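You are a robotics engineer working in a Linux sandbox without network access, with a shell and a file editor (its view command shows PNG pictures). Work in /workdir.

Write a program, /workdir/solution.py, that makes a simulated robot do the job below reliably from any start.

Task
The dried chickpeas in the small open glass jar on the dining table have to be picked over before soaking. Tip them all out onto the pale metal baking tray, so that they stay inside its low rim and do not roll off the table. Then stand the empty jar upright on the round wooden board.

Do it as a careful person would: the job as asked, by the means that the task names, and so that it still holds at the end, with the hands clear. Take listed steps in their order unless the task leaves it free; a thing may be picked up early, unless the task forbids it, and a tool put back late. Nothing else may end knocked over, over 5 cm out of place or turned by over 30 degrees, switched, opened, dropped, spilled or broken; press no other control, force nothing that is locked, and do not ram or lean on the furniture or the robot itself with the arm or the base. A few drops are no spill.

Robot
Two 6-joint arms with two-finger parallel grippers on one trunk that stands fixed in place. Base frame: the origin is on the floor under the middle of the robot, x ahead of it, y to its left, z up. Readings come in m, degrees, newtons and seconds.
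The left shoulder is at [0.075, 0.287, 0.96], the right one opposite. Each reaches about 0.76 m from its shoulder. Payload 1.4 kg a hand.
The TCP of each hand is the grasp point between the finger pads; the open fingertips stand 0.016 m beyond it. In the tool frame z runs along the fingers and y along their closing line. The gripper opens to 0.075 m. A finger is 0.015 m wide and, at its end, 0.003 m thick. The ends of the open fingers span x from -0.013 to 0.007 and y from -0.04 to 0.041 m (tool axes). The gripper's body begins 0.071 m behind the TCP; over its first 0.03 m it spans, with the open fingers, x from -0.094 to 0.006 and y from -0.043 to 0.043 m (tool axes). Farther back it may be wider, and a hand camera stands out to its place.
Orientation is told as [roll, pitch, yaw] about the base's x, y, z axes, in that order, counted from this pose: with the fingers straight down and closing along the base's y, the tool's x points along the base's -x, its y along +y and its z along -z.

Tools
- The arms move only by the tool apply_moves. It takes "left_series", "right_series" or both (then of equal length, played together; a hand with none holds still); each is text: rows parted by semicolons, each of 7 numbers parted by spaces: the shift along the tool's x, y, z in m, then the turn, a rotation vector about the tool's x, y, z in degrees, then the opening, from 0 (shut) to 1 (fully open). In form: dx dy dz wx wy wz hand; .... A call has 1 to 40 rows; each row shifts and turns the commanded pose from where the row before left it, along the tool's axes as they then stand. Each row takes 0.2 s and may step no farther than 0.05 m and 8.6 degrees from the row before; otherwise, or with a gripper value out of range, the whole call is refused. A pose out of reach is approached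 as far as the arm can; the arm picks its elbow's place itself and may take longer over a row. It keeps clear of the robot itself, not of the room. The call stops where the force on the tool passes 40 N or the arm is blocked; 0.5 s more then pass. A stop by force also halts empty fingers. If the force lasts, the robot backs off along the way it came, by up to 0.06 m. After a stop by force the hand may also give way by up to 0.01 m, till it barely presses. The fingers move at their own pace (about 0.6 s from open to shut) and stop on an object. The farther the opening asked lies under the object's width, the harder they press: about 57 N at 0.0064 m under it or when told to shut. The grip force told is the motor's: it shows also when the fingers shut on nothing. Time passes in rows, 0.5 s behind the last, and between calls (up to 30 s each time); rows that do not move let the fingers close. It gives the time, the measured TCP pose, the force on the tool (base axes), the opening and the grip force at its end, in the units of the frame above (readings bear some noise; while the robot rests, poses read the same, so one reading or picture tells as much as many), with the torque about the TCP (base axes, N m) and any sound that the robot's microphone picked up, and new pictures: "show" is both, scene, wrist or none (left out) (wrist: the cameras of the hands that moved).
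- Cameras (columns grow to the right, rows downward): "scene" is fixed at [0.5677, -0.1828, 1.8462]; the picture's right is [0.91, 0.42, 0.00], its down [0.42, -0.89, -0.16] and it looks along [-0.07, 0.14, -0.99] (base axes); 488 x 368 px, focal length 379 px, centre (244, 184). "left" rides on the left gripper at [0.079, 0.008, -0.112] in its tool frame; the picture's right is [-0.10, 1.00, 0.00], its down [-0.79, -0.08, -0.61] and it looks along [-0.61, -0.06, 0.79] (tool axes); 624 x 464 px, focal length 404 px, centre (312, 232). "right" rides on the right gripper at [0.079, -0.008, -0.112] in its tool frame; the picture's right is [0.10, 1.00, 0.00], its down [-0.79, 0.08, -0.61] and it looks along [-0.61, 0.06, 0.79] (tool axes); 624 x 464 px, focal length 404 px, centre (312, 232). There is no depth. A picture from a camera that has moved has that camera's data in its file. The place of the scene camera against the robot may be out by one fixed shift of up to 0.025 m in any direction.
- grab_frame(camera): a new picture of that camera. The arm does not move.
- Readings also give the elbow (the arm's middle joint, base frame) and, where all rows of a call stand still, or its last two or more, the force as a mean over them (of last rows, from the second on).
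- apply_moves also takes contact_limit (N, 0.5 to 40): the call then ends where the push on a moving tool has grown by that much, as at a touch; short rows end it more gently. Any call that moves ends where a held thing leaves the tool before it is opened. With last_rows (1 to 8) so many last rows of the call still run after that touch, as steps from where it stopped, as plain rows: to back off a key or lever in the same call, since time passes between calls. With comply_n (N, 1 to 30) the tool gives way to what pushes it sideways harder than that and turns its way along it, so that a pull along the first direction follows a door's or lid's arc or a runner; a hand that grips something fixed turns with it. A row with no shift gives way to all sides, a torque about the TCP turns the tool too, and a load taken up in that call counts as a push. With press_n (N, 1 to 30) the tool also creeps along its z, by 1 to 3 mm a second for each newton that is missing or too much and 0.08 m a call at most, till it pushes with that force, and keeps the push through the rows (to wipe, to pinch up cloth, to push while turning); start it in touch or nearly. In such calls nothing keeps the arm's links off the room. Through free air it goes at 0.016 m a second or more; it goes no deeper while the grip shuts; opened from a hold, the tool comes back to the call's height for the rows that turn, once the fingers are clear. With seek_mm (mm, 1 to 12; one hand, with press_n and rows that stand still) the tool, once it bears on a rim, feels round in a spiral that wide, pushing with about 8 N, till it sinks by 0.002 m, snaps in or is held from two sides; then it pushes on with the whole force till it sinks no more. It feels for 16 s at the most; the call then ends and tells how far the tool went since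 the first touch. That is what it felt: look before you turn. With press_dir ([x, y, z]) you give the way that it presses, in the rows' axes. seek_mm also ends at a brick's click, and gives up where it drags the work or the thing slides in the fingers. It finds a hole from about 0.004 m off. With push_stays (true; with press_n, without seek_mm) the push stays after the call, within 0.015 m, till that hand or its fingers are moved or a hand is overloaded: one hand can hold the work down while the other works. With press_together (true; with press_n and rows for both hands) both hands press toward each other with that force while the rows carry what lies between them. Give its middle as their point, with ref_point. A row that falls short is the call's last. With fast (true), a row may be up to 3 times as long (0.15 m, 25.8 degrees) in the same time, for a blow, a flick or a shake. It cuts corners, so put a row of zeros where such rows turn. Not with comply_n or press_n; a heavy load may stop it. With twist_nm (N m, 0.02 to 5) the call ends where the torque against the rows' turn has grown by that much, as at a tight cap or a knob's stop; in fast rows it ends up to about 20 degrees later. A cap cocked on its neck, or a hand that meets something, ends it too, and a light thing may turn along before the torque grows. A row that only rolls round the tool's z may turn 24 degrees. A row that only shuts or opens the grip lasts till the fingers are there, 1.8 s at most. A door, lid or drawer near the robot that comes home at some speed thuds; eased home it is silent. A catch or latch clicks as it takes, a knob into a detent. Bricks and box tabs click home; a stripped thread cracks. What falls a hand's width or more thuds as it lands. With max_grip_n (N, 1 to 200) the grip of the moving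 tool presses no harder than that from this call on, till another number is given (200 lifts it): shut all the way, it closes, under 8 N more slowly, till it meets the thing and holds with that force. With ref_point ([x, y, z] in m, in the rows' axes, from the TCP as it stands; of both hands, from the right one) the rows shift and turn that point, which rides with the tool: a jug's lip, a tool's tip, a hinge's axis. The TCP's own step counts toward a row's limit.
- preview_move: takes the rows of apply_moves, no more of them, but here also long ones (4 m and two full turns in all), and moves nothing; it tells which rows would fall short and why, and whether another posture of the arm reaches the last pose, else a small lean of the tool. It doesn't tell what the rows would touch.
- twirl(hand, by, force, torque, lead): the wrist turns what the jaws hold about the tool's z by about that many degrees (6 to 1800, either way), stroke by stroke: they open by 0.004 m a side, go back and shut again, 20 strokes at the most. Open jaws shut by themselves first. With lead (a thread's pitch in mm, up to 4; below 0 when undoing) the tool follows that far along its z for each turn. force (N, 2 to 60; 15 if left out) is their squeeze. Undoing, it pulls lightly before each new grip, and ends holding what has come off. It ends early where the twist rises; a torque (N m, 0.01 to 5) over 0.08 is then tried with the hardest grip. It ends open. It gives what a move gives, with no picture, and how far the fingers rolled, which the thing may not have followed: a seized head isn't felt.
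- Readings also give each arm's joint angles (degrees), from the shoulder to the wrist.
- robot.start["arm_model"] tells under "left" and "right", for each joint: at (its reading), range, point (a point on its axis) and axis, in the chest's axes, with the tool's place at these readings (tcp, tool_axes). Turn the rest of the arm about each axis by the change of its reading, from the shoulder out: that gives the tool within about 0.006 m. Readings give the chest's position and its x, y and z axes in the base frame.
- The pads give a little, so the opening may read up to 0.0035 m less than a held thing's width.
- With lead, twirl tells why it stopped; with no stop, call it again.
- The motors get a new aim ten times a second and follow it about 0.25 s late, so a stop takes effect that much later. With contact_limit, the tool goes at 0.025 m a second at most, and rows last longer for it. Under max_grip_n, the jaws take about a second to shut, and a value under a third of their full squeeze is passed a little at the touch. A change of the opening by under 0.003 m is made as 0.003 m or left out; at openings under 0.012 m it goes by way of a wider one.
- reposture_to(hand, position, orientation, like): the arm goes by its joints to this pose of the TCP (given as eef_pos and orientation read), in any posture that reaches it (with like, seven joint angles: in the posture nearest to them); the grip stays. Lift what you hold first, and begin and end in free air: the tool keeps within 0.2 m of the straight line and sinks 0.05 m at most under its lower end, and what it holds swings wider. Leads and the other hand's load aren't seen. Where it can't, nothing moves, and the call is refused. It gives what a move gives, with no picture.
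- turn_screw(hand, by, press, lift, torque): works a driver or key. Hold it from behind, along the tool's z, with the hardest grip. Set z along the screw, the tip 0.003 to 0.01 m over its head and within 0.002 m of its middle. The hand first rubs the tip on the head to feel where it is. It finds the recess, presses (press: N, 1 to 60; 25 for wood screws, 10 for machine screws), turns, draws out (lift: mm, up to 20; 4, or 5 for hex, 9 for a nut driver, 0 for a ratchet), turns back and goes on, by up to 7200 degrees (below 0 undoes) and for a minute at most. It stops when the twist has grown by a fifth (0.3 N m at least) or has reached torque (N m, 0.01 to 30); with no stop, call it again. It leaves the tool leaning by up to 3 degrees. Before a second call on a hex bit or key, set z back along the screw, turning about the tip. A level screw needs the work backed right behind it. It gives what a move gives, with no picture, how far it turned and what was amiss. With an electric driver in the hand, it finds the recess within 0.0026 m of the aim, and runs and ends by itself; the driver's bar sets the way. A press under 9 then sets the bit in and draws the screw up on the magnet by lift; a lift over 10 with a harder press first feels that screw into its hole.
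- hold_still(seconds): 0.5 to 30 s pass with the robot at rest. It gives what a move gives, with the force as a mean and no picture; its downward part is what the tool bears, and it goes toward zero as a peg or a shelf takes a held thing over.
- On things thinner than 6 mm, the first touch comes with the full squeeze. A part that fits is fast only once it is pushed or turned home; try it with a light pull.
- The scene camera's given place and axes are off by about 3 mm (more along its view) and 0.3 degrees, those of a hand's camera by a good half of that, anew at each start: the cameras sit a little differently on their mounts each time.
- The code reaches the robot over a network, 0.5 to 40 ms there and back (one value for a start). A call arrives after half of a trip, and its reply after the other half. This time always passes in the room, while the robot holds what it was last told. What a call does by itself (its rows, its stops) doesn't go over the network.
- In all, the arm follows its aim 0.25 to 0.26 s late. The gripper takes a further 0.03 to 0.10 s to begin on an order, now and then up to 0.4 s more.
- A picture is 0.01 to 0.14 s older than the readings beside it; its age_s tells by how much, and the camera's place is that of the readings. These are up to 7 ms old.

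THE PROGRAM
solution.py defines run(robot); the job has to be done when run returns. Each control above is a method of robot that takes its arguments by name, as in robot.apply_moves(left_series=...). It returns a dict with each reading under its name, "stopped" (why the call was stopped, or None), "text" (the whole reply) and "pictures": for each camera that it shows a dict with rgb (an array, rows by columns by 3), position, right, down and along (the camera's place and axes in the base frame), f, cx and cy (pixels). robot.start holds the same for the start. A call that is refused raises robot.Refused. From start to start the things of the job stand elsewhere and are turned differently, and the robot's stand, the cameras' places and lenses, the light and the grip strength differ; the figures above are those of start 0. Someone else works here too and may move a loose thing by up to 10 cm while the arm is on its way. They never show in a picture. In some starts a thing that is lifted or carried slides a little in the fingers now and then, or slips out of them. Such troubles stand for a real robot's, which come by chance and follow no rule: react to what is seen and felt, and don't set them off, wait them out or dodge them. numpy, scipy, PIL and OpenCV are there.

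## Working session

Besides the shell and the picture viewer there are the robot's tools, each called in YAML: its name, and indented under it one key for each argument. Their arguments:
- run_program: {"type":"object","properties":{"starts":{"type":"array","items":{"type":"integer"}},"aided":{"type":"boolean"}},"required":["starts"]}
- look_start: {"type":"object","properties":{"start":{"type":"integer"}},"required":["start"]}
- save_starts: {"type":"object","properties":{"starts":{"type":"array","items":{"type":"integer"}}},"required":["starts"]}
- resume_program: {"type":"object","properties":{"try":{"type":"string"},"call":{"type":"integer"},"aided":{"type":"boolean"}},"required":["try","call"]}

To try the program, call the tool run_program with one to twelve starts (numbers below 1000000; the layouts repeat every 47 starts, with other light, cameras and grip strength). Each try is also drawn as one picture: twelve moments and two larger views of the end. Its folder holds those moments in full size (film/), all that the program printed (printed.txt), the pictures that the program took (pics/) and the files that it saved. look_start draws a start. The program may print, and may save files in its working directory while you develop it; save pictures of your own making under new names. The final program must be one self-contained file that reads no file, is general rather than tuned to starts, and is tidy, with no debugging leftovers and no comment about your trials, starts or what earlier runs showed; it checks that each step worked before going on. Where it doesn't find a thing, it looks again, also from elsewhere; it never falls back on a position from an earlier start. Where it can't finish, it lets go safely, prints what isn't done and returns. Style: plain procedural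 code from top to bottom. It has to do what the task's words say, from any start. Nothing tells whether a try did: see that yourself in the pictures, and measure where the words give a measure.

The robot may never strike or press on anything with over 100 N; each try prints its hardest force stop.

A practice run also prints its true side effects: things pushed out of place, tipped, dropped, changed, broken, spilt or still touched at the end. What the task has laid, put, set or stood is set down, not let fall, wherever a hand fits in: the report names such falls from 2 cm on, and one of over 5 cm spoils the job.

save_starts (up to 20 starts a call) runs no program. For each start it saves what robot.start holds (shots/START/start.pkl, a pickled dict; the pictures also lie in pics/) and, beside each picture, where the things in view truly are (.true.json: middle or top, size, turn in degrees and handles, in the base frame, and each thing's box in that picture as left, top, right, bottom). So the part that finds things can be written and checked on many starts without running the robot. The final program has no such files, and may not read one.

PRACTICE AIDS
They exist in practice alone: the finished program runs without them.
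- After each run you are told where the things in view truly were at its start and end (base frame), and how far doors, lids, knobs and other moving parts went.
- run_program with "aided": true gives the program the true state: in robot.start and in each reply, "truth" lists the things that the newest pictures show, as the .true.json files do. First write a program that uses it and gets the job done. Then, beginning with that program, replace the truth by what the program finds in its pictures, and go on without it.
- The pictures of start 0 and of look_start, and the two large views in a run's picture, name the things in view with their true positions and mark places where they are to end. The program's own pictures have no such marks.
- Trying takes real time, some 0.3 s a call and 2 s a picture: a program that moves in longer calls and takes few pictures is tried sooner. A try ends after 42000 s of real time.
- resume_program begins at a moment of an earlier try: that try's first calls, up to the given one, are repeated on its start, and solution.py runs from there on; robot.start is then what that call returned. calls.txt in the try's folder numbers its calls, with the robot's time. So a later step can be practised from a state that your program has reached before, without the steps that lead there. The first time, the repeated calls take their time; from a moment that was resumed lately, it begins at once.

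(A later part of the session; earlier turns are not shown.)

```bash
cd /workdir && cat src/c_see.py src/d_move.py
```

```text
# ---------------------------------------------------------------- seeing the table from above

CELL = 0.004
PLAN = np.stack(np.meshgrid(np.arange(0, 1.15, CELL), np.arange(-0.95, 0.75, CELL), indexing="ij"), -1)


def project(picture, points):
    d = points - picture["position"]
    scale = picture["f"] / np.maximum(d @ picture["along"], 1e-3)
    return np.stack([picture["cx"] - 0.5 + scale * (d @ picture["right"]),
                     picture["cy"] - 0.5 + scale * (d @ picture["down"])], -1)


def in_view(picture, pixels):
    return ((pixels > 1) & (pixels < np.array(picture["rgb"].shape[1::-1]) - 2)).all(-1)


def resample(image, pixels):
    pixels = pixels.astype(np.float32)
    return cv2.remap(image, pixels[..., 0], pixels[..., 1], cv2.INTER_LINEAR,
                     borderMode=cv2.BORDER_REPLICATE)


def tints(rgb):
    """Logarithms of green against red, of blue against green, and of the brightness."""
    v = np.log(rgb.astype(np.float32) + 8)
    return v[..., 1] - v[..., 0], v[..., 2] - v[..., 1], v.mean(-1)


def plan_view(picture, height, blur):
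    """The tints over the plan's cells at this height; green and blue count from the table's wood."""
    pixels = project(picture, at_height(PLAN, height))
    green, blue, light = tints(cv2.GaussianBlur(resample(picture["rgb"], pixels), (0, 0), blur))
    seen = in_view(picture, pixels)
    lit = seen & (light > np.log(50))
    wood = lit & (green <= np.percentile(green[lit], 50))
    return green, blue, light, seen, np.median(green[wood]), np.median(blue[wood])


def ramp(value, low, high):
    return np.clip((value - low) / (high - low), 0, 1)


def ring_mean(image, inner, outer, cell):
    n = int(outer / cell) + 1
    radius = np.hypot(*np.mgrid[-n:n + 1, -n:n + 1]) * cell
    kernel = ((radius >= inner) & (radius <= outer)).astype(np.float32)
    return cv2.filter2D(image.astype(np.float32), -1, kernel / kernel.sum())


def flat_turn(angle):
    return np.array([[np.cos(angle), -np.sin(angle)], [np.sin(angle), np.cos(angle)]])


def outline(kind):
    """Points along the edge of the tray or the board, and the outward direction at each."""
    if kind == "board":
        outward = heading(np.arange(0, 360, 6.0))[:, :2]
        return outward * BOARD_RADIUS, outward
    sides = [(np.array(n, float), t) for n in ((0, 1), (0, -1), (1, 0), (-1, 0))
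             for t in np.linspace(-0.82, 0.82, 26 if n[1] else 18)]
    return (np.array([(n + n[::-1] * t) * TRAY_HALF for n, t in sides]), np.array([n for n, _ in sides]))


def find_flat_thing(picture, kind):
    """The tray or the board: an outline of its size that is pale inside and has table outside."""
    is_tray = kind == "tray"
    edge, outward = outline(kind)
    green, blue, light, seen, wood, wood_blue = plan_view(picture, TABLE + TRAY_RIM, 1.0)
    pale = ramp(green - wood, 0.10, 0.22) * (light > np.log(60)) * seen
    if is_tray:
        pale *= ramp(blue - wood_blue, 0.08, 0.25)
    pad = 70
    pale, table = np.pad(pale, pad), np.pad(ramp(green - wood, 0.24, 0.14) * seen, pad)

    def shifted(image, offset):
        i, j = np.rint(offset / CELL).astype(int) + pad
        return image[i:i + PLAN.shape[0]:2, j:j + PLAN.shape[1]:2]

    best = 0.3
    pose = None
    for yaw in np.radians(np.arange(0, 180 if is_tray else 1, 4)):
        r = flat_turn(yaw)
        score = sum(shifted(pale, r @ (p - n * (0.026 if is_tray else 0.014)))
                    * shifted(table, r @ (p + n * 0.012)) for p, n in zip(edge, outward)) / len(edge)
        cell = np.unravel_index(score.argmax(), score.shape)
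        if score[cell] > best:
            best, pose = score[cell], np.append(PLAN[::2, ::2][cell], yaw)
    if pose is None:
        return None

    steps = np.arange(-0.018, 0.0185, 0.001)
    for _ in range(3):
        points, normals = edge @ flat_turn(pose[2]).T + pose[:2], outward @ flat_turn(pose[2]).T
        cells = np.moveaxis((points[:, None] + normals[:, None] * steps[:, None] - PLAN[0, 0]) / CELL, -1, 0)
        profile = map_coordinates(np.maximum(green - wood, 0), cells, order=1)
        fall = profile[:, :-8] - profile[:, 8:]
        good = (fall.max(1) > 0.06) & (profile[:, -1] < 0.25) & map_coordinates(seen, cells, order=0).all(1)
        if good.sum() < 12:
            return None
        found = points + normals * steps[4:-4][fall.argmax(1), None]
        pose = least_squares(
            lambda v: np.append((((found - v[:2]) @ flat_turn(v[2] * is_tray) - edge) * outward).sum(1)[good],
                                0.01 * (v - pose)),
            pose, loss="soft_l1", f_scale=0.002).x
    return {"at": pose[:2], "yaw": pose[2], "score": best}


def tray_gap(world, xy):
    """Distance from the tray's edge; below zero inside it."""
    d = np.abs((xy - world["tray"]["at"]) @ flat_turn(world["tray"]["yaw"])) - TRAY_HALF
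    return np.linalg.norm(np.maximum(d, 0), axis=-1) + np.minimum(d.max(-1), 0)


def board_gap(world, xy):
    return np.linalg.norm(xy - world["board"]["at"], axis=-1) - BOARD_RADIUS


def floor_height(world, xy):
    if board_gap(world, xy) < 0:
        return TABLE + BOARD_HEIGHT
    return TABLE + (TRAY_FLOOR if tray_gap(world, xy) < 0 else 0)


def peaks(score, places, least):
    """The places of the three highest separate peaks above the least score."""
    found = []
    while score.max() > least and len(found) < 3:
        found.append(places[np.unravel_index(score.argmax(), score.shape)])
        score = score * (np.linalg.norm(places - found[-1], axis=-1) > 0.07)
    return found


def pea_guesses(picture, world):
    """Small, grainy, pea-coloured discs that stand by themselves, the likeliest first."""
    green, blue, light, seen, wood, _ = plan_view(picture, TABLE + 0.02, 0.7)
    grain = np.abs(light - cv2.GaussianBlur(light, (0, 0), 1.5))
    peas = ramp(green - wood, 0.08, 0.18) * ramp(green - blue, 0.12, 0.24) * (light > np.log(35)) * seen
    gap = np.minimum(tray_gap(world, PLAN), board_gap(world, PLAN))
    clutter = ring_mean(peas * ramp(grain, 0, 0.04) * (gap > 0.012), 0.05, 0.12, CELL)
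    table = ring_mean(ramp(green - wood, 0.2, 0.1) * seen, 0.045, 0.065, CELL)
    score = (ring_mean(peas, 0, 0.028, CELL) * ramp(ring_mean(grain, 0, 0.026, CELL), 0, 0.06)
             * ramp(clutter, 0.11, 0.01) * ramp(table, -0.2, 0.5) * ramp(tray_gap(world, PLAN), 0.55, 0.4))
    score[gap < 0] *= 0.4
    score[(np.abs(gap) < 0.02) | (PLAN[..., 0] < PLATE_FRONT)] = 0
    return peaks(score, PLAN, max(0.08, 0.5 * score.max()))


def dark_lines(picture, distance):
    """How much darker than its surroundings each line of the mouth ring's width is."""
    light = np.log(cv2.GaussianBlur(picture["rgb"].astype(np.float32).mean(-1), (0, 0), 0.8) + 10)
    size = 2 * round(picture["f"] * 0.0022 / distance) + 3
    return cv2.morphologyEx(light, cv2.MORPH_BLACKHAT, cv2.getStructuringElement(cv2.MORPH_ELLIPSE, (size, size)))


def mouth_guesses(picture, near):
    """Dark rings of the mouth's size around this place, the clearest first."""
    steps = np.arange(-0.2, 0.2, 0.002)
    grid = near + np.stack(np.meshgrid(steps, steps), -1)
    dark = np.clip(dark_lines(picture, 1.0), 0, 0.2)
    top = resample(dark, project(picture, at_height(grid, TABLE + JAR_HEIGHT)))
    y, x = np.mgrid[-17:18, -17:18] * 0.002
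    off_ring = np.hypot(x, y) - RING_RADIUS
    on, beside = np.abs(off_ring) < 0.0016, (np.abs(off_ring + 0.007) < 0.002) | (np.abs(off_ring - 0.006) < 0.0015)
    arcs = []
    for angle in np.arange(8) * np.pi / 4:
        arc = np.cos(np.arctan2(y, x) - angle) > np.cos(np.pi / 8)
        kernel = on * arc / (on * arc).sum() - 0.7 * beside * arc / (beside * arc).sum()
        arcs.append(cv2.filter2D(top, -1, kernel.astype(np.float32)))
    return peaks(np.sort(arcs, 0)[:6].mean(0) * (np.linalg.norm(grid - near, axis=-1) < 0.16), grid, 0.045)


# ---------------------------------------------------------------- seeing the jar from the hand

def across(axis):
    a = unit(np.cross(axis, [1, 0, 0] if abs(axis[0]) < 0.8 else [0, 1, 0]))
    return np.array([a, np.cross(axis, a)])


def circle(centre, axis, radius):
    return centre + radius * heading(np.arange(0, 360, 5.0))[:, :2] @ across(axis)


def fit_ring(picture, dark, centre, axis, leeway):
    """Draw the mouth's circle onto the dark line next to it; its axis may lean by about leeway degrees."""
    lean = across(axis)
    flat = heading(np.arange(0, 360, 5.0))[:, :2] @ lean

    def pixels(v):
        normal = unit(axis + v[3:] @ lean)
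        return project(picture, v[:3] + RING_RADIUS * unit(flat - np.outer(flat @ normal, normal)))

    v = np.append(centre, [0, 0])
    scale = picture["f"] / np.linalg.norm(centre - picture["position"])
    for span in (0.004, 0.003, 0.0015, 0.0015):
        points = pixels(v)
        normals = unit(np.roll(points, -1, 0) - np.roll(points, 1, 0))[:, ::-1] * [1, -1]
        steps = np.linspace(-1, 1, 21) * max(span * scale, 2.5)
        profile = resample(dark, points[:, None] + normals[:, None] * steps[:, None])
        weight = np.maximum(profile - 0.7 * profile.max(1, keepdims=True), 0) + 1e-9
        weight *= np.abs(steps - steps[profile.argmax(1), None]) < 0.0018 * scale
        found = points + normals * (weight @ steps / weight.sum(1))[:, None]
        good = (profile.max(1) > 0.2) & in_view(picture, points)
        if good.sum() < 20:
            return None
        fit = least_squares(
            lambda w: np.append(((pixels(w) - found) * normals).sum(1)[good], w[3:] / np.radians(leeway)),
            v, loss="soft_l1", f_scale=0.7, x_scale=[0.001, 0.001, 0.001, 0.03, 0.03])
        v = fit.x
    support = (np.abs(fit.fun[:-2]) < max(1.0, 0.0005 * scale)).sum() / len(points)
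    return {"centre": v[:3], "axis": unit(axis + v[3:] @ lean), "support": support}


def find_ring(picture, guess, reach, axis=UP, depth=0.025, leeway=4):
    """The jar's mouth within reach across the axis and depth along it from the guess, or None."""
    dark = dark_lines(picture, np.linalg.norm(guess - picture["position"]))
    steps = np.arange(-reach - 0.04, reach + 0.04, 0.001)
    grid = np.stack(np.meshgrid(steps, steps), -1)
    seeds = []
    for rise in np.linspace(-depth, depth, 2 * int(depth / 0.005) + 1):
        points = guess + grid @ across(axis) + rise * axis
        pixels = project(picture, points)
        top = np.clip(resample(dark, pixels), 0, 0.45) * in_view(picture, pixels)
        score = (ring_mean(top, RING_RADIUS - 0.0013, RING_RADIUS + 0.0013, 0.001)
                 - 0.5 * ring_mean(top, RING_RADIUS - 0.007, RING_RADIUS - 0.003, 0.001)
                 - 0.5 * ring_mean(top, RING_RADIUS + 0.003, RING_RADIUS + 0.006, 0.001))
        score[np.linalg.norm(grid, axis=-1) > reach] = -1
        for _ in range(2):
            cell = np.unravel_index(score.argmax(), score.shape)
            seeds.append((score[cell], points[cell]))
            score[np.linalg.norm(grid - grid[cell], axis=-1) < 0.008] = -1
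    seeds.sort(key=lambda seed: -seed[0])
    rings = [fit_ring(picture, dark, centre, axis, leeway) for _, centre in seeds[:5]]
    rings = [r for r in rings if r and r["support"] > 0.5 and abs((r["centre"] - guess) @ axis) < depth + 0.005]
    return max(rings, key=lambda r: r["support"], default=None)


def shows_peas(picture, ring):
    """Whether a yellowish patch as large as a pea lies inside the jar's mouth."""
    green, blue, light = tints(cv2.GaussianBlur(picture["rgb"], (0, 0), 1.5))
    rim = np.rint(project(picture, circle(ring["centre"], ring["axis"], RING_RADIUS))).astype(np.int32)
    inside = cv2.fillConvexPoly(np.zeros(light.shape, np.uint8), rim, 1) > 0
    pea = inside & (blue < np.percentile(blue[inside], 75) - 0.35) & (green > blue) & (light > np.log(20))
    return cv2.erode(pea.astype(np.uint8), cv2.getStructuringElement(cv2.MORPH_ELLIPSE, (11, 11))).sum() > 20
# ---------------------------------------------------------------- moving an arm

def measured_pose(arm):
    reading, hand = arm["shared"]["reading"], arm["hand"]
    axes = Rotation.from_euler("xyz", reading[hand + "_orientation"], degrees=True).as_matrix() @ aim(0, 90)
    return np.array(reading[hand + "_eef_pos"]), axes


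def measured_joints(arm):
    return solve_joints(arm, *measured_pose(arm))[0]


def grip_width(arm):
    return arm["shared"]["reading"][arm["hand"] + "_gripper_width"]


def holds_jar(arm):
    return arm["opening"] == 0 and 0.045 < grip_width(arm) < 0.074


def make_arms(robot):
    shared = {"robot": robot, "reading": robot.start}
    arms = {}
    for hand in HANDS:
        arm = dict(arm_geometry(robot.start, hand), hand=hand, shared=shared, opening=1, lead=np.zeros(6), way_up=[])
        arm["command"] = measured_pose(arm)
        arms[hand] = arm
    return arms


def take_picture(arm, camera):
    return arm["shared"]["robot"].grab_frame(camera=camera)["pictures"][camera]


def send_rows(arm, rows):
    series = "; ".join(" ".join("%.6f" % v for v in row) for row in rows)
    reading = arm["shared"]["robot"].apply_moves(**{arm["hand"] + "_series": series}, show="none")
    arm["shared"]["reading"] = reading
    if reading["stopped"]:
        arm["command"], arm["lead"] = measured_pose(arm), np.zeros(6)
        raise Trouble("the %s arm was stopped: %s" % (arm["hand"], reading["stopped"]))


def work_fingers(arm, openings):
    """Go through these openings with the arm at rest."""
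    arm["opening"] = openings[-1]
    send_rows(arm, [[0] * 6 + [opening] for opening in openings])


def play(arm, poses):
    """Command the tool through these poses, in at least one row each."""
    rows, ends = [], []
    tcp, axes = arm["command"]
    for next_tcp, next_axes in poses:
        shift, spin = next_tcp - tcp, Rotation.from_matrix(axes.T @ next_axes).as_rotvec()
        n = int(max(np.linalg.norm(shift) / 0.04, np.degrees(np.linalg.norm(spin)) / 8)) + 1
        for _ in range(n):
            rows.append([*axes.T @ shift / n, *np.degrees(spin) / n, arm["opening"]])
            tcp, axes = tcp + shift / n, axes @ turn(spin / n)
            ends.append((tcp, axes))
    for i in range(0, len(rows), 40):
        send_rows(arm, rows[i:i + 40])
        arm["command"] = ends[i:i + 40][-1]


def drive(arm, path, lead=None):
    """Run through these joint angles. The soft joints trail, so the command runs ahead by a lead."""
    lead = arm["lead"] if lead is None else np.clip(lead, -4, 4)
    low, high = arm["range"].T + [[0.5], [-0.5]]
    low[2] = np.degrees(arm["bend"]) + 10
    leads = np.linspace(arm["lead"], lead, len(path) + 1)[1:]
    arm["lead"] = lead
    play(arm, [tool_pose(arm, np.clip(q + d, low, high)) for q, d in zip(path, leads)])


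def intended_joints(arm):
    return solve_joints(arm, *arm["command"])[0] - arm["lead"]


def lag(arm):
    """The lead that would make up for how far the arm now trails."""
    return solve_joints(arm, *arm["command"])[0] - measured_joints(arm)


def mended_lead(arm):
    return 0.4 * arm["lead"] + 0.6 * lag(arm)


def slide(arm, tcp, axes, step=0.012, lead=None):
    """A short, straight move."""
    start, start_axes = tool_pose(arm, intended_joints(arm))
    spin = Rotation.from_matrix(start_axes.T @ axes).as_rotvec()
    n = int(max(np.linalg.norm(tcp - start) / step, np.degrees(np.linalg.norm(spin)) / 4)) + 1
    share = np.arange(1, n + 1)[:, None] / n
    path, spare = solve_joints(arm, start + (tcp - start) * share, start_axes @ turn(spin * share))
    if spare[-1] < -4:
        raise Trouble("a pose is out of the %s arm's reach" % arm["hand"])
    drive(arm, path, lead)


def outer_points(arm, tcp, axes):
    """Points that enclose the hand, and the jar if it holds it."""
    points = [HAND_POINTS]
    if holds_jar(arm):
        points += [circle(arm["mouth"] - down * arm["jar_axis"], arm["jar_axis"], radius)[::6]
                   for down, radius in ((0, NECK_RADIUS), (0.028, JAR_RADIUS), (JAR_HEIGHT, JAR_RADIUS))]
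    return tcp[..., None, :] + np.vstack(points) @ np.swapaxes(axes, -1, -2)


def lowest_point(arm, tcp, axes):
    return outer_points(arm, tcp, axes)[..., 2].min(-1)


def travel(arm, tcp, axes, step=6.0, lead=None):
    """A long move by the joints, kept from dipping under its ends or onto the robot's plate."""
    start, goal = intended_joints(arm), solve_joints(arm, within_reach(arm, tcp, axes), axes)[0]
    first, last = lowest_point(arm, *tool_pose(arm, start)), lowest_point(arm, tcp, axes)
    n = int(np.abs((goal - start) * [1.5, 1.5, 1, 1, 1, 1]).max() / step) + 1
    path = []
    for share in np.arange(1, n + 1) / n:
        joints = start + (goal - start) * share
        p, r = tool_pose(arm, joints)
        points = hand_points(p, r)
        rise = first + (last - first) * share - lowest_point(arm, p, r)
        over_plate = points[points[:, 0] < PLATE_FRONT + 0.02, 2]
        if share < 1 and len(over_plate):
            rise = max(rise, PLATE_TOP + 0.02 - over_plate.min())
        level, spare = solve_joints(arm, within_reach(arm, p + rise * UP, r), r)
        path.append(level if spare > -3 else joints)
    drive(arm, path, lead)


def withdraw(arm, direction, distance):
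    """Go straight this way, as far as the arm gets."""
    tcp, axes = tool_pose(arm, intended_joints(arm))
    for length in np.arange(distance, 0.003, -0.01):
        if solve_joints(arm, tcp + length * direction, axes)[1] > -3:
            slide(arm, tcp + length * direction, axes, step=0.016)
            return


def rise_to(arm, height):
    withdraw(arm, UP, height - lowest_point(arm, *measured_pose(arm)))


def park(arm):
    """Draw the empty hand back over its own shoulder, clear of the table and the other arm."""
    yaw = PARK_YAW[arm["hand"]]
    tcp = at_height(arm["base"], PLATE_TOP + 0.22) + 0.2 * heading(yaw)
    if np.linalg.norm(measured_pose(arm)[0] - tcp) > 0.03:
        rise_to(arm, TABLE + JAR_HEIGHT + 0.05)
        travel(arm, tcp, aim(yaw, 55), step=7.5, lead=np.zeros(6))
```

```bash
cd /workdir && cat src/e_plan.py
```

```text
# ---------------------------------------------------------------- choosing grips, places and the pour

def seat(pitch):
    """Where the mouth of the held jar is to lie, in tool axes."""
    level = np.cos(np.radians(pitch))
    return aim(0, pitch).T @ [-0.004 * level, 0, 0.0075 * abs(level) - 0.002]


def way_back(axes, pitch):
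    """The direction from which the open hand comes, so that the jar stays in its camera's view."""
    if pitch > 90:
        return UP
    return axes @ turn([0, np.radians(max(35 - pitch / 2, 0)), 0]) @ [0, 0, -1]


def best_grip(arm, foot, pitch, side=0):
    """The best yaw to hold a jar that stands at foot (one or many), and its merit: usable above zero."""
    if pitch > 120:
        offsets = np.concatenate([s * np.arange(70, 141, 5) for s in ([side] if side else [1, -1])])
        liking, enough = np.where(offsets > 0, 1, 0.84), 15
    else:
        offsets = np.arange(-90, 91, 15)
        liking, enough = 1 / (1 + np.abs(offsets) / 120), 10
    out = foot[..., :2] - arm["base"]
    yaws = np.degrees(np.arctan2(out[..., 1], out[..., 0]))[..., None] + offsets
    axes = aim(yaws.ravel(), pitch).reshape(yaws.shape + (3, 3))
    tcp = foot[..., None, :] + JAR_HEIGHT * UP - axes @ seat(pitch)
    spare = np.min([solve_joints(arm, tcp + lift, axes)[1] - need for lift, need in
                    ((0, 6), (CARRY_HEIGHT * UP, 4), (HOVER * way_back(axes, pitch), 0))], 0)
    spare = np.minimum(spare, 500 * (plate_gap(hand_points(tcp, axes)) - 0.02))
    merit = np.where(spare > 0, np.minimum(spare, enough) * liking, spare)
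    return np.take_along_axis(yaws, merit.argmax(-1)[..., None], -1)[..., 0], merit.max(-1)


def trust(world, hand, pitch):
    """A grip counts for less each time it has failed where the jar now stands."""
    return 0.6 ** world["failed"].count((hand, pitch))


def best_carry(arms, world, start, goals, liking):
    """The merit of carrying the jar from start (one or many) to any goal; the best hand, pitch and goal."""
    merits, ways = [], []
    for hand in HANDS:
        for pitch, quality in CARRY_PITCHES.items():
            at_goals = best_grip(arms[hand], goals, pitch)[1] * liking
            merit = np.minimum(best_grip(arms[hand], start, pitch)[1], at_goals.max())
            merits.append(merit * quality * trust(world, hand, pitch))
            ways.append((hand, pitch, goals[at_goals.argmax()]))
    return np.max(merits, 0), ways[np.argmax([merit.max() for merit in merits])]


def foot_at(world, xy):
    return at_height(xy, floor_height(world, xy))


def board_places(world):
    """Places for the jar around the board's middle, and the liking for each."""
    offsets = np.vstack([[0, 0]] + [r * heading(np.arange(0, 360, 30))[:, :2] for r in (0.02, 0.04)])
    return at_height(world["board"]["at"] + offsets, TABLE + BOARD_HEIGHT), 1 - 6 * np.linalg.norm(offsets, axis=1)


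def stations(arms, world):
    """Bare places on the table from which the job can go on, and the liking for each.

    Table is taken to be only where the jar has stood, and between things that have stood on it."""
    grid = PLAN[::4, ::4].reshape(-1, 2)
    hull = ConvexHull(np.vstack(world["table"])).equations
    inside = np.append(0.012 - (grid @ hull[:, :2].T + hull[:, 2]).max(1), np.ones(len(world["stood"])))
    grid = np.vstack([grid] + world["stood"])
    room = np.min([inside, tray_gap(world, grid), board_gap(world, grid)], 0) - JAR_RADIUS
    places, room = at_height(grid[room > 0.008], TABLE), room[room > 0.008]
    if not len(places):
        raise Trouble("there is no bare place on the table")
    if world["emptied"]:
        onward = best_carry(arms, world, places, *board_places(world))[0]
    else:
        onward = best_grip(arms["right"], places, POUR_PITCH)[1] - POUR_MERIT
    if onward.max() <= 0:
        onward = np.full(len(places), 1.0)
    liking = ramp(onward, 0, 8) * ramp(room, 0, 0.05)
    return places[liking > 0], liking[liking > 0] / liking.max()


def landing_spots(arm, world):
    """Spots for the peas, well inside the tray and at several distances from the arm, the best first."""
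    grid = PLAN[::2, ::2].reshape(-1, 2)
    margin, reach = -tray_gap(world, grid), np.linalg.norm(grid - arm["base"], axis=1)
    score = (np.minimum(margin, 0.115) - 0.05 * np.linalg.norm(grid - world["tray"]["at"], axis=1)
             - 0.5 * np.maximum(reach - 0.62, 0) - 0.3 * np.maximum(0.54 - reach, 0))
    best = [np.argmax(np.where(np.abs(reach - r) < 0.01, score, -1)) for r in np.arange(0.42, 0.75, 0.02)]
    return [grid[i] for i in sorted(best, key=lambda i: -score[i]) if margin[i] > 0.04]


def pour_poses(arm, spot, tilt):
    """All poses in reach that tilt the jar so far, with its lip as low over the spot as is safe."""
    flow, lean = (a.ravel() for a in np.meshgrid(np.arange(-180, 180, 5.0), np.arange(-180, 180, 5.0)))
    jar = Rotation.from_euler("ZYZ", np.stack([flow, tilt + 0 * flow, -lean], 1), degrees=True).as_matrix()
    held = np.vstack([across(arm["jar_axis"]), arm["jar_axis"]])
    out = spot - arm["base"]
    short = max(np.linalg.norm(out) - 0.58, 0) * ramp(tilt, 100, 40)
    lip = at_height(spot - short * unit(out), 0) + heading(flow) * np.interp(tilt, [60, 110], [0.03, -0.045])
    axes = jar @ held
    tcp = lip - np.einsum("nij,nj->ni", jar, NECK_RADIUS * heading(lean) + held @ arm["mouth"])
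    points = outer_points(arm, tcp, axes)
    height = TABLE + CARRY_HEIGHT - points[..., 2].min(1)
    joints, spare = solve_joints(arm, tcp + height[:, None] * UP, axes)
    usable = (spare > 4) & (plate_gap(points + height[:, None, None] * UP) > 0.02)
    return joints[usable], height[usable] - TABLE


def chain_poses(arm, spot, tilts):
    """Joint angles for each tilt: the smoothest chain of poses that keeps the peas' fall short, or None."""
    layers, links, cost = [intended_joints(arm)[None]], [], np.zeros(1)
    for tilt in tilts:
        joints, fall = pour_poses(arm, spot, tilt)
        if not len(joints):
            return None
        steps = cdist(joints, layers[-1], "sqeuclidean") / (1e3 if links else 1e4) + cost
        links.append(steps.argmin(1))
        layers.append(joints)
        cost = steps.min(1) + fall * (100 if 85 < tilt < 150 else 20)
    i, path = cost.argmin(), []
    for joints, link in zip(layers[::-1], links[::-1]):
        path.insert(0, joints[i])
        i = link[i]
    return np.array(path) if np.abs(np.diff(path, axis=0)).max() < 28 else None


def spreading_swings(arm, world, spot):
    """How far the arm's first joint may swing to either side with the peas still landing well inside the rim."""
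    out = spot - arm["base"]
    angles = np.linspace(-SPREAD, SPREAD, 21) / np.linalg.norm(out)
    margins = np.array([-tray_gap(world, arm["base"] + flat_turn(angle) @ out) for angle in angles])
    return np.degrees(angles[margins >= min(0.07, margins.max())][[0, -1]]) * arm["sign"][0]


def plan_pour(arm, world):
    """The tilts, their joint angles and the swings; where the arm falls short, first or last tilts are left out."""
    for tilts in (TILTS, TILTS[2:], TILTS[2:-1]):
        for spot in landing_spots(arm, world):
            path = chain_poses(arm, spot, tilts)
            if path is not None:
                return tilts, path, spreading_swings(arm, world, spot)
    raise Trouble("the tray is out of the arm's reach")
```

```bash
cd /workdir && cat src/f_job.py
```

```text
# ---------------------------------------------------------------- finding the things

def look_at(arm, world, kinds):
    """Find the tray or the board anew in the scene camera; gives the picture and how far they have moved."""
    picture, moved = take_picture(arm, "scene"), 0
    for kind in kinds:
        found = find_flat_thing(picture, kind)
        if found:
            if kind in world:
                swing = abs(np.sin(found["yaw"] - world[kind]["yaw"])) * TRAY_HALF[0]
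                moved = max(moved, np.linalg.norm(found["at"] - world[kind]["at"]) + swing)
            world[kind] = found
            world["table"].append(found["at"] + outline(kind)[0] @ flat_turn(found["yaw"]).T)
    return picture, moved


def guess_jar(picture, world):
    """The likeliest place of the jar at which no hand camera has looked in vain."""
    peas = [] if world["emptied"] else pea_guesses(picture, world)
    last = world["last_seen"]
    if last is None:
        last = peas[0] if peas else (world["tray"]["at"] + world["board"]["at"]) / 2
    guesses = [xy for xy in peas if np.linalg.norm(xy - last) < 0.16] + mouth_guesses(picture, last) + [last] + peas
    guesses += list(last + 0.1 * heading(np.arange(0, 360, 60))[:, :2])
    for xy in guesses:
        if all(np.linalg.norm(xy - tried) > 0.03 for tried in world["tried"]):
            return xy
    world["tried"] = []
    raise Trouble("the jar is not to be seen")


def survey(arms, world):
    """With the arms out of the way, find the tray, the board and, if its place is in doubt, the jar."""
    for arm in arms.values():
        park(arm)
    picture, _ = look_at(arms["right"], world, ("tray", "board"))
    if "tray" not in world or "board" not in world:
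        raise Trouble("the tray or the board is not to be seen")
    if world["jar"] is None:
        world["jar"] = guess_jar(picture, world)


def jar_seen(world, xy):
    world.update(jar=xy, last_seen=xy, tried=[])


def jar_lost(world, xy):
    world.update(jar=None, last_seen=xy, tried=[])


# ---------------------------------------------------------------- taking the jar and setting it down

def lean_of(sight):
    """The hand leans against its readings; the standing jar shows by how much."""
    return turn(np.cross(UP, unit(sight["up"])))


def sight_mouth(arm, sight, reach):
    """Look for the standing jar's mouth near where it was sighted; gives its place and its axis, or None."""
    tcp, lean = measured_pose(arm)[0], lean_of(sight)
    ring = find_ring(take_picture(arm, arm["hand"]), tcp + lean @ (sight["mouth"] - tcp), reach, unit(sight["up"]))
    return ring and (ring["centre"] - tcp, ring["axis"])


def track_jar(arm, world, sight, reach):
    """Take a new sight of the jar from above it; it has to stand about where the grip was planned for."""
    seen = sight_mouth(arm, sight, reach)
    if not seen:
        world["tried"].append(world["jar"])
        world["jar"] = None
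        raise Trouble("the jar is not where it was expected")
    sight["up"] = sight["up"] + seen[1]
    sight["mouth"] = measured_pose(arm)[0] + lean_of(sight).T @ seen[0]
    jar_seen(world, sight["mouth"][:2])
    if np.linalg.norm(world["jar"] - sight["planned"]) > 0.045:
        raise Trouble("the jar stands elsewhere")


def close_in(arm, world, pitch):
    """Bring the open fingers around the jar's neck, guided by the hand camera."""
    foot = foot_at(world, world["jar"])
    level = aim(best_grip(arm, foot, pitch)[0], pitch)
    back, grasp = way_back(level, pitch), -level @ seat(pitch)
    sight = {"mouth": foot + JAR_HEIGHT * UP, "up": 0.3 * UP, "planned": foot[:2]}
    travel(arm, sight["mouth"] + grasp + HOVER * back, level)
    track_jar(arm, world, sight, 0.12)

    for _ in range(4):
        slide(arm, sight["mouth"] + grasp + NEAR * back, lean_of(sight) @ level, 0.01, mended_lead(arm))
        track_jar(arm, world, sight, 0.06)
        aside = np.linalg.norm(np.cross(sight["mouth"] + grasp - measured_pose(arm)[0], back))
        if aside < 0.003:
            break
    if aside > 0.007:
        raise Trouble("the hand does not come to rest over the jar")

    for _ in range(4):
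        slide(arm, sight["mouth"] + grasp, lean_of(sight) @ level, 0.008, mended_lead(arm))
        tcp, seen = measured_pose(arm)[0], sight_mouth(arm, sight, 0.025)
        if seen:
            mouth = tcp + lean_of(sight).T @ seen[0]
            if np.linalg.norm(mouth[:2] - world["jar"]) > 0.011 or seen[1] @ unit(sight["up"]) < np.cos(0.2):
                raise Trouble("the jar gives way to the fingers")
            sight["mouth"] = mouth
        miss = np.linalg.norm((sight["mouth"] + grasp - tcp) * [1, 1, 1.5])
        if miss < 0.004:
            break
    if miss > 0.014:
        raise Trouble("the fingers do not get down around the jar's neck")
    arm.update(pitch=pitch, mouth=seat(pitch), jar_axis=level.T @ UP, skew=level.T @ lean_of(sight) @ level)


def check_hold(arm):
    """Make sure that the jar is still in the fingers, and measure how it sits in them."""
    if not holds_jar(arm):
        raise Trouble("the jar is not in the fingers")
    picture = take_picture(arm, arm["hand"])
    tcp, axes = measured_pose(arm)
    ring = find_ring(picture, tcp + axes @ arm["mouth"], 0.012, axes @ arm["jar_axis"], 0.015)
    if ring:
        arm["mouth"] = axes.T @ (ring["centre"] - tcp)
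        arm["jar_axis"] = unit(axes.T @ ring["axis"] * [1, 0, 1])
    return picture, ring


def grip_neck(arm):
    """Seat the nearly shut fingers on the jar's shoulder, or they would ride up off the short neck; then shut them.

    The robot takes a brush on both sides for a hold and stops where that ends, which does no harm here."""
    with suppress(Trouble):
        work_fingers(arm, [0.94, 0.88, 0.83, 0.78])
    with suppress(Trouble):
        withdraw(arm, -UP, 0.007)
    with suppress(Trouble):
        work_fingers(arm, [0.73, 0])
    work_fingers(arm, [0])


def pick_up(arm, world, pitch):
    """Grip the jar's neck and lift the jar a little."""
    world["failed"].append((arm["hand"], pitch))
    close_in(arm, world, pitch)
    world["placed"] = False
    grip_neck(arm)
    if not 0.05 < grip_width(arm) < 0.06:
        let_go(arm)
        jar_lost(world, world["jar"])
        raise Trouble("the fingers missed the jar's neck")
    world["stood"].append(world["jar"])
    world["table"].append(world["jar"] + JAR_RADIUS * heading(np.arange(0, 360, 30))[:, :2])
    world["failed"] = []
    axes = tool_pose(arm, intended_joints(arm))[1]
    lifted = within_reach(arm, measured_pose(arm)[0] + CARRY_HEIGHT * UP, axes)
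    slide(arm, lifted, axes)
    slide(arm, lifted, axes, lead=lag(arm))
    check_hold(arm)


def let_go(arm):
    work_fingers(arm, [0.74, 0.8, 0.9, 1, 1])
    withdraw(arm, way_back(arm["command"][1], arm["pitch"]), HOVER)


def wrist_side(arm):
    return -np.sign(intended_joints(arm)[5] * arm["sign"][2])


def carry_over(arm, foot):
    """Bring the jar, upright and low, over this place; gives the pose in which it would stand there."""
    slid = np.degrees(np.arctan2(-arm["jar_axis"][2], -arm["jar_axis"][0])) % 360 - arm["pitch"]
    pitch = arm["pitch"] + np.sign(slid) * np.clip(abs(slid) - 3, 0, 25)
    axes = aim(best_grip(arm, foot, pitch, wrist_side(arm))[0], pitch) @ arm["skew"]
    tcp = foot + JAR_HEIGHT * UP - axes @ arm["mouth"]
    travel(arm, tcp + CARRY_HEIGHT * UP, axes, step=4)
    return tcp, axes


def set_down(arm, world, foot):
    """Lower the jar onto this place till the arm stops following, let go, and see that the jar stands."""
    check_hold(arm)
    tcp, axes = carry_over(arm, foot)
    slide(arm, tcp + 0.018 * UP, axes, step=0.008, lead=lag(arm))
    reached = [measured_pose(arm)[0][2]]
    for height in np.arange(0.012, -0.05, -0.006):
        slide(arm, tcp + height * UP, axes, step=0.004)
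        reached.append(measured_pose(arm)[0][2])
        if len(reached) > 2 and reached[-3] - reached[-1] < 0.0025:
            break
    slide(arm, tcp + (height + 0.006) * UP, axes)
    if not holds_jar(arm):
        raise Trouble("the jar is not in the fingers")
    tcp, axes = measured_pose(arm)
    sight = {"mouth": tcp + axes @ arm["mouth"], "up": axes @ arm["jar_axis"] + UP}
    jar_lost(world, sight["mouth"][:2])
    let_go(arm)
    seen = sight_mouth(arm, sight, 0.05)
    if seen:
        sight["up"] = seen[1]
        jar_seen(world, (measured_pose(arm)[0] + lean_of(sight).T @ seen[0])[:2])


def put_aside(arms, arm, world):
    """Stand the held jar on a bare place from which the job can go on."""
    places, liking = stations(arms, world)
    merit = best_grip(arm, places, arm["pitch"], wrist_side(arm))[1]
    foot = places[np.argmax(np.where(merit > 0, np.minimum(merit, 8) * liking, merit))]
    carry_over(arm, foot)
    set_down(arm, world, foot)


def move_jar(arms, world):
    """Carry the jar to a bare place from which the job can go on."""
    merit, (hand, pitch, foot) = best_carry(arms, world, foot_at(world, world["jar"]), *stations(arms, world))
    if merit < -3:
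        world["tried"].append(world["jar"])
        world["jar"] = None
        raise Trouble("the jar is out of reach")
    pick_up(arms[hand], world, pitch)
    carry_over(arms[hand], foot)
    set_down(arms[hand], world, foot)


# ---------------------------------------------------------------- the steps of the job

def follow_tilts(arm, path, rows, swings=(0,)):
    for i, joints in enumerate(path):
        goal = joints + [swings[i % len(swings)], 0, 0, 0, 0, 0]
        drive(arm, np.linspace(intended_joints(arm), goal, rows + 1)[1:], mended_lead(arm))
        if not holds_jar(arm):
            raise Trouble("the jar is not in the fingers")
        arm["way_up"].insert(0, joints)


def turn_upright(arm):
    """Take the tilted jar back the way it came, a little higher."""
    poses = [tool_pose(arm, joints) for joints in arm["way_up"]]
    arm["way_up"] = []
    if poses:
        drive(arm, [solve_joints(arm, tcp + 0.01 * UP, axes)[0] for tcp, axes in poses])


def check_seat(arm, world):
    """A jar that has slid to the fingertips is better gripped anew before it is tipped."""
    if (seat(POUR_PITCH) - arm["mouth"]) @ arm["jar_axis"] > 0.009 and world["regrips"] < 2:
        world["regrips"] += 1
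        raise Trouble("the jar has slid to the fingertips")


def pour(arm, world):
    """Tip the held jar slowly over the tray till its mouth shows no more peas; tells whether it did.

    The jar swings from side to side meanwhile, so that the peas do not heap up higher than the rim."""
    for _ in range(3):
        check_seat(arm, world)
        tilts, path, swings = plan_pour(arm, world)
        travel(arm, *tool_pose(arm, path[0]), step=4)
        if look_at(arm, world, ("tray",))[1] < 0.015:
            break
    check_hold(arm)
    check_seat(arm, world)
    arm["way_up"] = [path[0]]
    follow_tilts(arm, path[tilts < 90][2::2], 4)
    follow_tilts(arm, path[tilts > 90], 7, swings)
    for _ in range(3):
        work_fingers(arm, [0] * 4)
        picture, ring = check_hold(arm)
        if ring and not shows_peas(picture, ring):
            return True
        drive(arm, path[[-1, -2, -1, -2, -1]])
    return False


def empty_jar(arms, world):
    arm = arms["right"]
    if best_grip(arm, foot_at(world, world["jar"]), POUR_PITCH)[1] * trust(world, "right", POUR_PITCH) < POUR_MERIT:
        move_jar(arms, world)
        return
    pick_up(arm, world, POUR_PITCH)
    world["seen_empty"] = pour(arm, world)
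    world["pours"] += 1
    world["emptied"] = world["seen_empty"] or world["pours"] == 3
    turn_upright(arm)
    check_hold(arm)
    put_aside(arms, arm, world)


def stand_on_board(arms, world):
    merit, (hand, pitch, foot) = best_carry(arms, world, foot_at(world, world["jar"]), *board_places(world))
    if merit <= 0:
        move_jar(arms, world)
        return
    arm = arms[hand]
    pick_up(arm, world, pitch)
    carry_over(arm, foot)
    if look_at(arm, world, ("board",))[1] > 0.02:
        places, liking = board_places(world)
        merit = best_grip(arm, places, pitch)[1] * liking
        if merit.max() <= 0:
            raise Trouble("the board has been moved out of this grip's reach")
        foot = places[merit.argmax()]
    set_down(arm, world, foot)
    world["placed"] = True


def free_hands(arms, world):
    """Set down a jar that is still held, and open a hand that has lost it."""
    for arm in arms.values():
        if holds_jar(arm):
            turn_upright(arm)
            rise_to(arm, TABLE + CARRY_HEIGHT)
            put_aside(arms, arm, world)
        elif arm["opening"] == 0:
            jar_lost(world, measured_pose(arm)[0][:2])
            arm["way_up"] = []
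            rise_to(arm, TABLE + JAR_HEIGHT + 0.03)
            work_fingers(arm, [1])


def is_done(world):
    return world["emptied"] and world["placed"] and board_gap(world, world["jar"]) < -2 * JAR_RADIUS


def run(robot):
    arms = make_arms(robot)
    world = {"jar": None, "last_seen": None, "tried": [], "stood": [], "table": [], "failed": [],
             "regrips": 0, "pours": 0, "seen_empty": False, "emptied": False, "placed": False}
    for _ in range(20):
        try:
            free_hands(arms, world)
            survey(arms, world)
            if is_done(world):
                print("Done: the chickpeas are poured onto the tray and the empty jar stands on the board."
                      if world["seen_empty"] else "Not done: the jar stands on the board, but was not seen empty.")
                return
            if world["emptied"]:
                stand_on_board(arms, world)
            else:
                empty_jar(arms, world)
        except (Trouble, robot.Refused) as trouble:
            print("Taking the job up again:", trouble)
    try:
        free_hands(arms, world)
        for arm in arms.values():
            park(arm)
    except (Trouble, robot.Refused) as trouble:
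        print("The hands could not be cleared:", trouble)
    print("Not done:", "the jar is not known to stand on the board." if world["emptied"]
          else "the jar has not been emptied onto the tray, nor stood on the board.")
```

```bash
cd /workdir && ls dev runs | head -150 && cat dev/build.sh dev/log.py dev/src.py dev/picsof.py dev/t_plan.py dev/t_table.py dev/stats.py dev/verify.py dev/mont.py
```

```text
dev:
build.sh
common.py
data.py
e1.py
e2.py
ends.py
kin.py
lib.py
log.py
mk.sh
mont.py
mouths.py
picsof.py
plan.py
replay.py
scenes.py
see.py
src.py
stats.py
t_guess.py
t_peas.py
t_plan.py
t_plan2.py
t_scene_ring.py
t_table.py
verify.py

runs:
004_start7
005_start7
006_start0
006_start2
007_start0
007_start1
007_start10
007_start13
007_start18
007_start20
007_start28
007_start3
007_start4
007_start41
007_start44
007_start5
008_start0
008_start10
008_start13
008_start18
008_start28
008_start4
008_start41
008_start44
009_start10
010_start10
011_start10
012_start10
013_start10
014_start10
015_start10
016_start10
017_start10
018_start10
019_start10
020_start10
021_start10
022_start0
022_start10
022_start13
022_start28
022_start4
022_start41
023_start470
023_start471
023_start472
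023_start473
023_start474
023_start475
023_start476
023_start477
023_start478
023_start479
023_start480
023_start481
024_start482
024_start483
024_start484
024_start485
024_start486
024_start487
024_start488
024_start489
024_start490
024_start491
024_start492
024_start493
025_start494
025_start495
025_start496
025_start497
025_start498
025_start499
025_start500
025_start501
025_start502
025_start503
025_start504
025_start505
026_start506
026_start507
026_start508
026_start509
026_start510
026_start511
026_start512
026_start513
026_start514
026_start515
026_start516
#!/bin/bash
# build.sh [dev] -> solution.py
cd /workdir
python3 - "$@" <<'PY'
import glob,sys
parts=[open(f).read().strip('\n') for f in sorted(glob.glob('src/*.py'))]
if len(sys.argv)>1: parts+=[open('dev/%s.py'%a).read().strip('\n') for a in sys.argv[1:]]
open('solution.py','w').write('\n\n\n'.join(parts)+'\n')
PY
# ---- development only
import pickle, time, traceback
np.set_printoptions(precision=4, suppress=True, linewidth=200)
_run = run
LOG = []
TRACE = []
_print = print


def print(*a):
    TRACE.append(" ".join(str(x) for x in a))
    if not TRACE[-1].startswith(("[", " ")):
        _print(TRACE[-1][:110])


class Proxy:
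    def __init__(self, robot):
        self.r, self.start, self.Refused, self.n = robot, robot.start, robot.Refused, 0

    def __getattr__(self, name):
        def call(**kw):
            r = getattr(self.r, name)(**kw)
            self.n += 1
            small = {k: v for k, v in r.items() if k != "pictures"}
            small["pictures"] = {c: {k: v for k, v in p.items() if k != "rgb"} for c, p in (r.get("pictures") or {}).items()}
            LOG.append((name, kw, small))
            msg = "[%d] %s" % (self.n, name if name != "apply_moves" else "")
            for h in HANDS:
                if h + "_series" in kw:
                    rows = kw[h + "_series"].count(";") + 1
                    msg += " t %.1f %s x%d at %s w %.4f gf %.0f F %s" % (r["clock"], h, rows, np.array(r[h + "_eef_pos"]), r[h + "_gripper_width"], r[h + "_gripper_force"], r[h + "_ft_force"])
            if name == "grab_frame":
                msg += " " + kw["camera"]
                t = r.get("truth")
                if isinstance(t, dict):
                    t = t.get("things", t)
                for x in t or []:
                    if "jar" in x["name"]:
                        msg += " TRUE jar %s" % x["centre"]
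            if r.get("stopped"):
                msg += " STOPPED " + str(r["stopped"])
            for k in r:
                if "sound" in k and r[k]:
                    msg += " SOUND " + str(r[k])
            print(msg)
            return r
        return call


def _wrap(name, after=None, before=None):
    inner = globals()[name]

    def outer(*a, **k):
        if before:
            before(*a, **k)
        r = inner(*a, **k)
        if after:
            after(r, *a, **k)
        return r
    globals()[name] = outer


def _true_jar():
    t = LOG[-1][2].get("truth")
    t = t.get("things", t) if isinstance(t, dict) else t
    return next((np.array(x["centre"]) for x in t or [] if "jar" in x["name"]), None)


def _held(r, arm):
    tcp, axes = measured_pose(arm)
    c, t = tcp + axes @ (arm["mouth"] - 0.045 * arm["jar_axis"]), _true_jar()
    print("   HELD mouth %s depth %.1f pitch %.0f tilt %.0f true-read %s" % (np.round(1000 * arm["mouth"], 1), 1000 * arm["mouth"] @ arm["jar_axis"], np.degrees(np.arctan2(-arm["jar_axis"][2], -arm["jar_axis"][0])) % 360,
          np.degrees(np.arccos((axes @ arm["jar_axis"])[2])), None if t is None else np.round(1000 * (t - c))))


_wrap("find_ring", lambda r, *a, **k: print("   ring", r and "%s axis %s sup %.2f" % (r["centre"], np.round(r["axis"], 2), r["support"])))
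_wrap("check_hold", _held)
_wrap("chain_poses", lambda r, arm, spot, tilts: print("   spot", spot, tilts[0], tilts[-1], r is not None))
_wrap("spreading_swings", lambda r, arm, world, spot: print("   swings", r, "margin %.3f" % -tray_gap(world, spot)))
_wrap("find_flat_thing", lambda r, p, kind: print("   ", kind, r and "%s yaw %.0f score %.2f" % (r["at"], np.degrees(r["yaw"]), r["score"])))
_wrap("pea_guesses", lambda r, *a: print("    pea guesses", r))
_wrap("mouth_guesses", lambda r, *a: print("    mouth guesses", r))
_wrap("guess_jar", lambda r, *a: print("    guess", r))
_wrap("shows_peas", lambda r, *a: print("    PEAS", r))
_wrap("best_carry", lambda r, *a: print("    carry", "%.1f" % np.max(r[0]), r[1]))
_wrap("track_jar", lambda r, arm, world, sight, reach: print("    sight", sight["mouth"], "off", np.round(1000 * (sight["mouth"] - measured_pose(arm)[0]), 1)))
_wrap("pick_up", before=lambda arm, world, pitch: print(" == PICK", arm["hand"], pitch, world["jar"]))
_wrap("set_down", before=lambda arm, world, foot: print(" == SET", foot))


def run(robot):
    t = time.process_time()
    try:
        _run(Proxy(robot))
    except Exception:
        print("CRASH", traceback.format_exc()[-100:])
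        print(" " + traceback.format_exc())
    print(" cpu %.1f" % (time.process_time() - t))
    open("trace.txt", "w").write("\n".join(TRACE) + "\n")
    pickle.dump(LOG, open("log.pkl", "wb"))
import glob
for f in sorted(glob.glob('/workdir/src/*.py')): exec(compile(open(f).read(),f,'exec'))
from common import starts,load
np.set_printoptions(precision=3,suppress=True,linewidth=190)
class FakeRobot:
    def __init__(s,d): s.start=d
# map call number -> picture file of a run
import glob,pickle,json,re
import numpy as np
from PIL import Image
def load(f):
    p=json.load(open(f[:-4]+'.json')); p={k:np.array(v) if isinstance(v,list) else v for k,v in p.items()}; p['rgb']=np.array(Image.open(f).convert('RGB')); return p
def files(run):
    L=pickle.load(open(run+'/log.pkl','rb'))
    fs=[f for f in sorted(glob.glob(run+'/pics/*.png'),key=lambda f:int(f.split('/')[-1].split('_')[0])) if not f.split('/')[-1].startswith('000')]
    calls=[i+1 for i,x in enumerate(L) if x[0]=='grab_frame']
    assert len(fs)==len(calls),(len(fs),len(calls))
    return dict(zip(calls,fs)),L
from src import *
import time,sys
for s in map(int,sys.argv[1:]) if len(sys.argv)>1 else range(47):
    d,T=load(s); arms=make_arms(FakeRobot(d)); pic=d['pictures']['scene']
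    world={k:find_flat_thing(pic,k) for k in('tray','board')}
    jar=np.array(T['jelly jar']['centre'][:2])
    world['table']=[outline(k)[0]@flat_turn(world[k]['yaw']).T+world[k]['at'] for k in('tray','board')]
    world['stood']=[]; world['emptied']=False; world['failed']=[]
    R=arms['right']; foot=foot_at(world,jar); t=time.time()
    yaw,m=best_grip(R,foot,POUR_PITCH); msg='%2d pour %.0f m %.1f'%(s,yaw,m)
    def stood(xy): world['stood'].append(xy); world['table'].append(xy+JAR_RADIUS*heading(np.arange(0,360,30))[:,:2])
    if m<POUR_MERIT:
        c=best_carry(arms,world,foot,*stations(arms,world)); stood(jar); foot=c[1][2]; msg+=' MOVE %.1f %s %s %s'%(c[0],*c[1][:2],foot[:2]); yaw,m=best_grip(R,foot,POUR_PITCH); msg+=' m %.1f'%m
    stood(foot[:2])
    axes=aim(yaw,POUR_PITCH); R['opening']=0;R['mouth']=seat(POUR_PITCH);R['jar_axis']=axes.T@UP;R['command']=(foot+.13*UP,axes); R['pitch']=POUR_PITCH
    R['shared']['reading']=dict(d,right_gripper_width=.054)
    try:
        t=time.time(); tilts,path,sw=plan_pour(R,world); t=time.time()-t; P=[tool_pose(R,q) for q in path]; mouth=np.array([p+r@R['mouth'] for p,r in P])
        k=[list(tilts).index(x) for x in (100,115,130,145)]
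        msg+=' | T %.0f-%.0f sw %s'%(tilts[0],tilts[-1],sw.round(1))+' margin %.3f fall %s step %.0f first %.0f'%(-tray_gap(world,mouth[k[1],:2]),((mouth[k,2]-TABLE)*1000).round(),np.abs(np.diff(path,axis=0)).max(),np.abs(path[0]-intended_joints(R)).max())
    except Trouble as e: msg+=' NOPOUR'
    world['emptied']=True
    places,liking=stations(arms,world); merit=best_grip(R,places,POUR_PITCH,wrist_side(R))[1]
    st=places[np.argmax(np.where(merit>0,np.minimum(merit,8)*liking,merit))]
    c=best_carry(arms,world,st,*board_places(world))
    msg+=' | st %s room %.3f carry %.1f %s %s off %.2f'%(st[:2],min(tray_gap(world,st[:2]),board_gap(world,st[:2]))-JAR_RADIUS,c[0],*c[1][:2],np.linalg.norm(c[1][2][:2]-world['board']['at']))
    print(msg,'%.1fs'%t,flush=True)
from src import *
from picsof import load
import sys,glob
from PIL import Image,ImageDraw
runs=sorted(glob.glob('../runs/02[3-6]_*'))[::4]
W=Image.new('RGB',(6*300,4*260))
for i,r in enumerate(runs):
    p=load(sorted(glob.glob(r+'/pics/*_scene.png'))[1]); t=find_flat_thing(p,'tray')
    g=np.stack(np.meshgrid(np.arange(-110,190),np.arange(-100,160)),-1)*.004
    xy=g[...,::-1]@flat_turn(t['yaw']).T+t['at']
    rgb=resample(p['rgb'],project(p,at_height(xy,TABLE)))
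    gr,bl,li=tints(cv2.GaussianBlur(rgb,(0,0),1.0))
    W.paste(Image.fromarray(rgb),(i%6*300,i//6*520))
    c=(slice(100,130),slice(150,165))
    d=np.stack([gr-np.median(gr[c]),bl-np.median(bl[c]),(li-np.median(li[c]))*.4],-1)
    W.paste(Image.fromarray(np.clip(128+d*500,0,255).astype(np.uint8)),(i%6*300,i//6*520+260))
W.save('../pics/table1.png')
import sys,re,collections
runs=sys.argv[1:]
picks=collections.Counter(); fails=collections.defaultdict(collections.Counter)
for r in runs:
    L=open(r+'/trace.txt').read().split('\n'); cur=None; tl=None; held=[]; out=[]
    for i,l in enumerate(L):
        m=re.match(r' == PICK (\w+) ([\d.]+)',l)
        if m: cur=(m[1],m[2]); picks[cur]+=1; tl=None; held=[]
        m=re.match(r'\[\d+\]  t ([\d.]+) (\w+) x(\d+) at \[(.*?)\] w ([\d.]+) gf (\d+)',l)
        if m:
            t=float(m[1])
            if int(m[6])>30 and tl is None and float(m[5])>.04: tl=t
            if 'left the tool' in l and float(m[5])<.01 and tl is not None:
                out.append('SLIP %s%s +%.1fs at %s'%(cur[0][0],cur[1],t-tl,m[4])); tl=None
        m=re.search(r'HELD .*depth (\S+) pitch (\d+) tilt (\d+)',l)
        if m:
            held.append((m[1],int(m[2]),int(m[3])))
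            if int(m[3])>100 and len(held)>1 and held[-2][2]<60: out.append('pour d%s p%d->%d tilt %d'%(held[-2][0],held[-2][1],held[-1][1],held[-1][2]))
        if 'PEAS True' in l: out.append('PEAS')
        if l.startswith('Taking') and cur and 'stopped' not in l: fails[cur][l[25:60]]+=1
    print(r.split('start')[-1],' | '.join(out))
for k in sorted(picks): print(k,picks[k],dict(fails[k]))
# per run: tray plan view, whole last scene picture, and the last hand picture of the jar (cropped)
from src import *
from ends import pic
import sys,glob,re,os
from PIL import Image,ImageDraw
runs=sys.argv[2:]; cols=3; cw,ch=620,250
W=Image.new('RGB',(cols*cw,-(-len(runs)//cols)*ch))
for i,r in enumerate(runs):
    X,Y=i%cols*cw,i//cols*ch
    p=pic(sorted(glob.glob(r+'/pics/*_scene.png'))[-1]); t=find_flat_thing(p,'tray')
    g=np.stack(np.meshgrid(np.arange(-175,175),np.arange(-125,125)),-1)*.0015*[1,-1]
    im=Image.fromarray(cv2.remap(p['rgb'],*np.moveaxis(project(p,at_height(g@flat_turn(t['yaw']).T+t['at'],TABLE+.006)).astype(np.float32),-1,0),cv2.INTER_CUBIC)); d=ImageDraw.Draw(im)
    d.text((3,3),r.split('/')[-1],fill=(0,0,255)); W.paste(im,(X,Y))
    h=sorted(glob.glob(r+'/pics/*_left.png')+glob.glob(r+'/pics/*_right.png'))[-1]
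    W.paste(Image.open(h).convert('RGB').crop((200,0,425,210)).resize((268,250)),(X+350,Y))
W.save(sys.argv[1])
import sys
from PIL import Image, ImageDraw
out=sys.argv[1]; cols=int(sys.argv[2]); sc=float(sys.argv[3]); fs=sys.argv[4:]
w,h=int(624*sc),int(464*sc)
W=Image.new('RGB',(cols*w,-(-len(fs)//cols)*h))
for i,f in enumerate(fs):
    im=Image.open(f).convert('RGB').resize((w,h),Image.LANCZOS); ImageDraw.Draw(im).text((3,3),'/'.join(f.split('/')[-3::2])[-34:],fill=(0,255,255)); W.paste(im,(i%cols*w,i//cols*h))
W.save(out)
```

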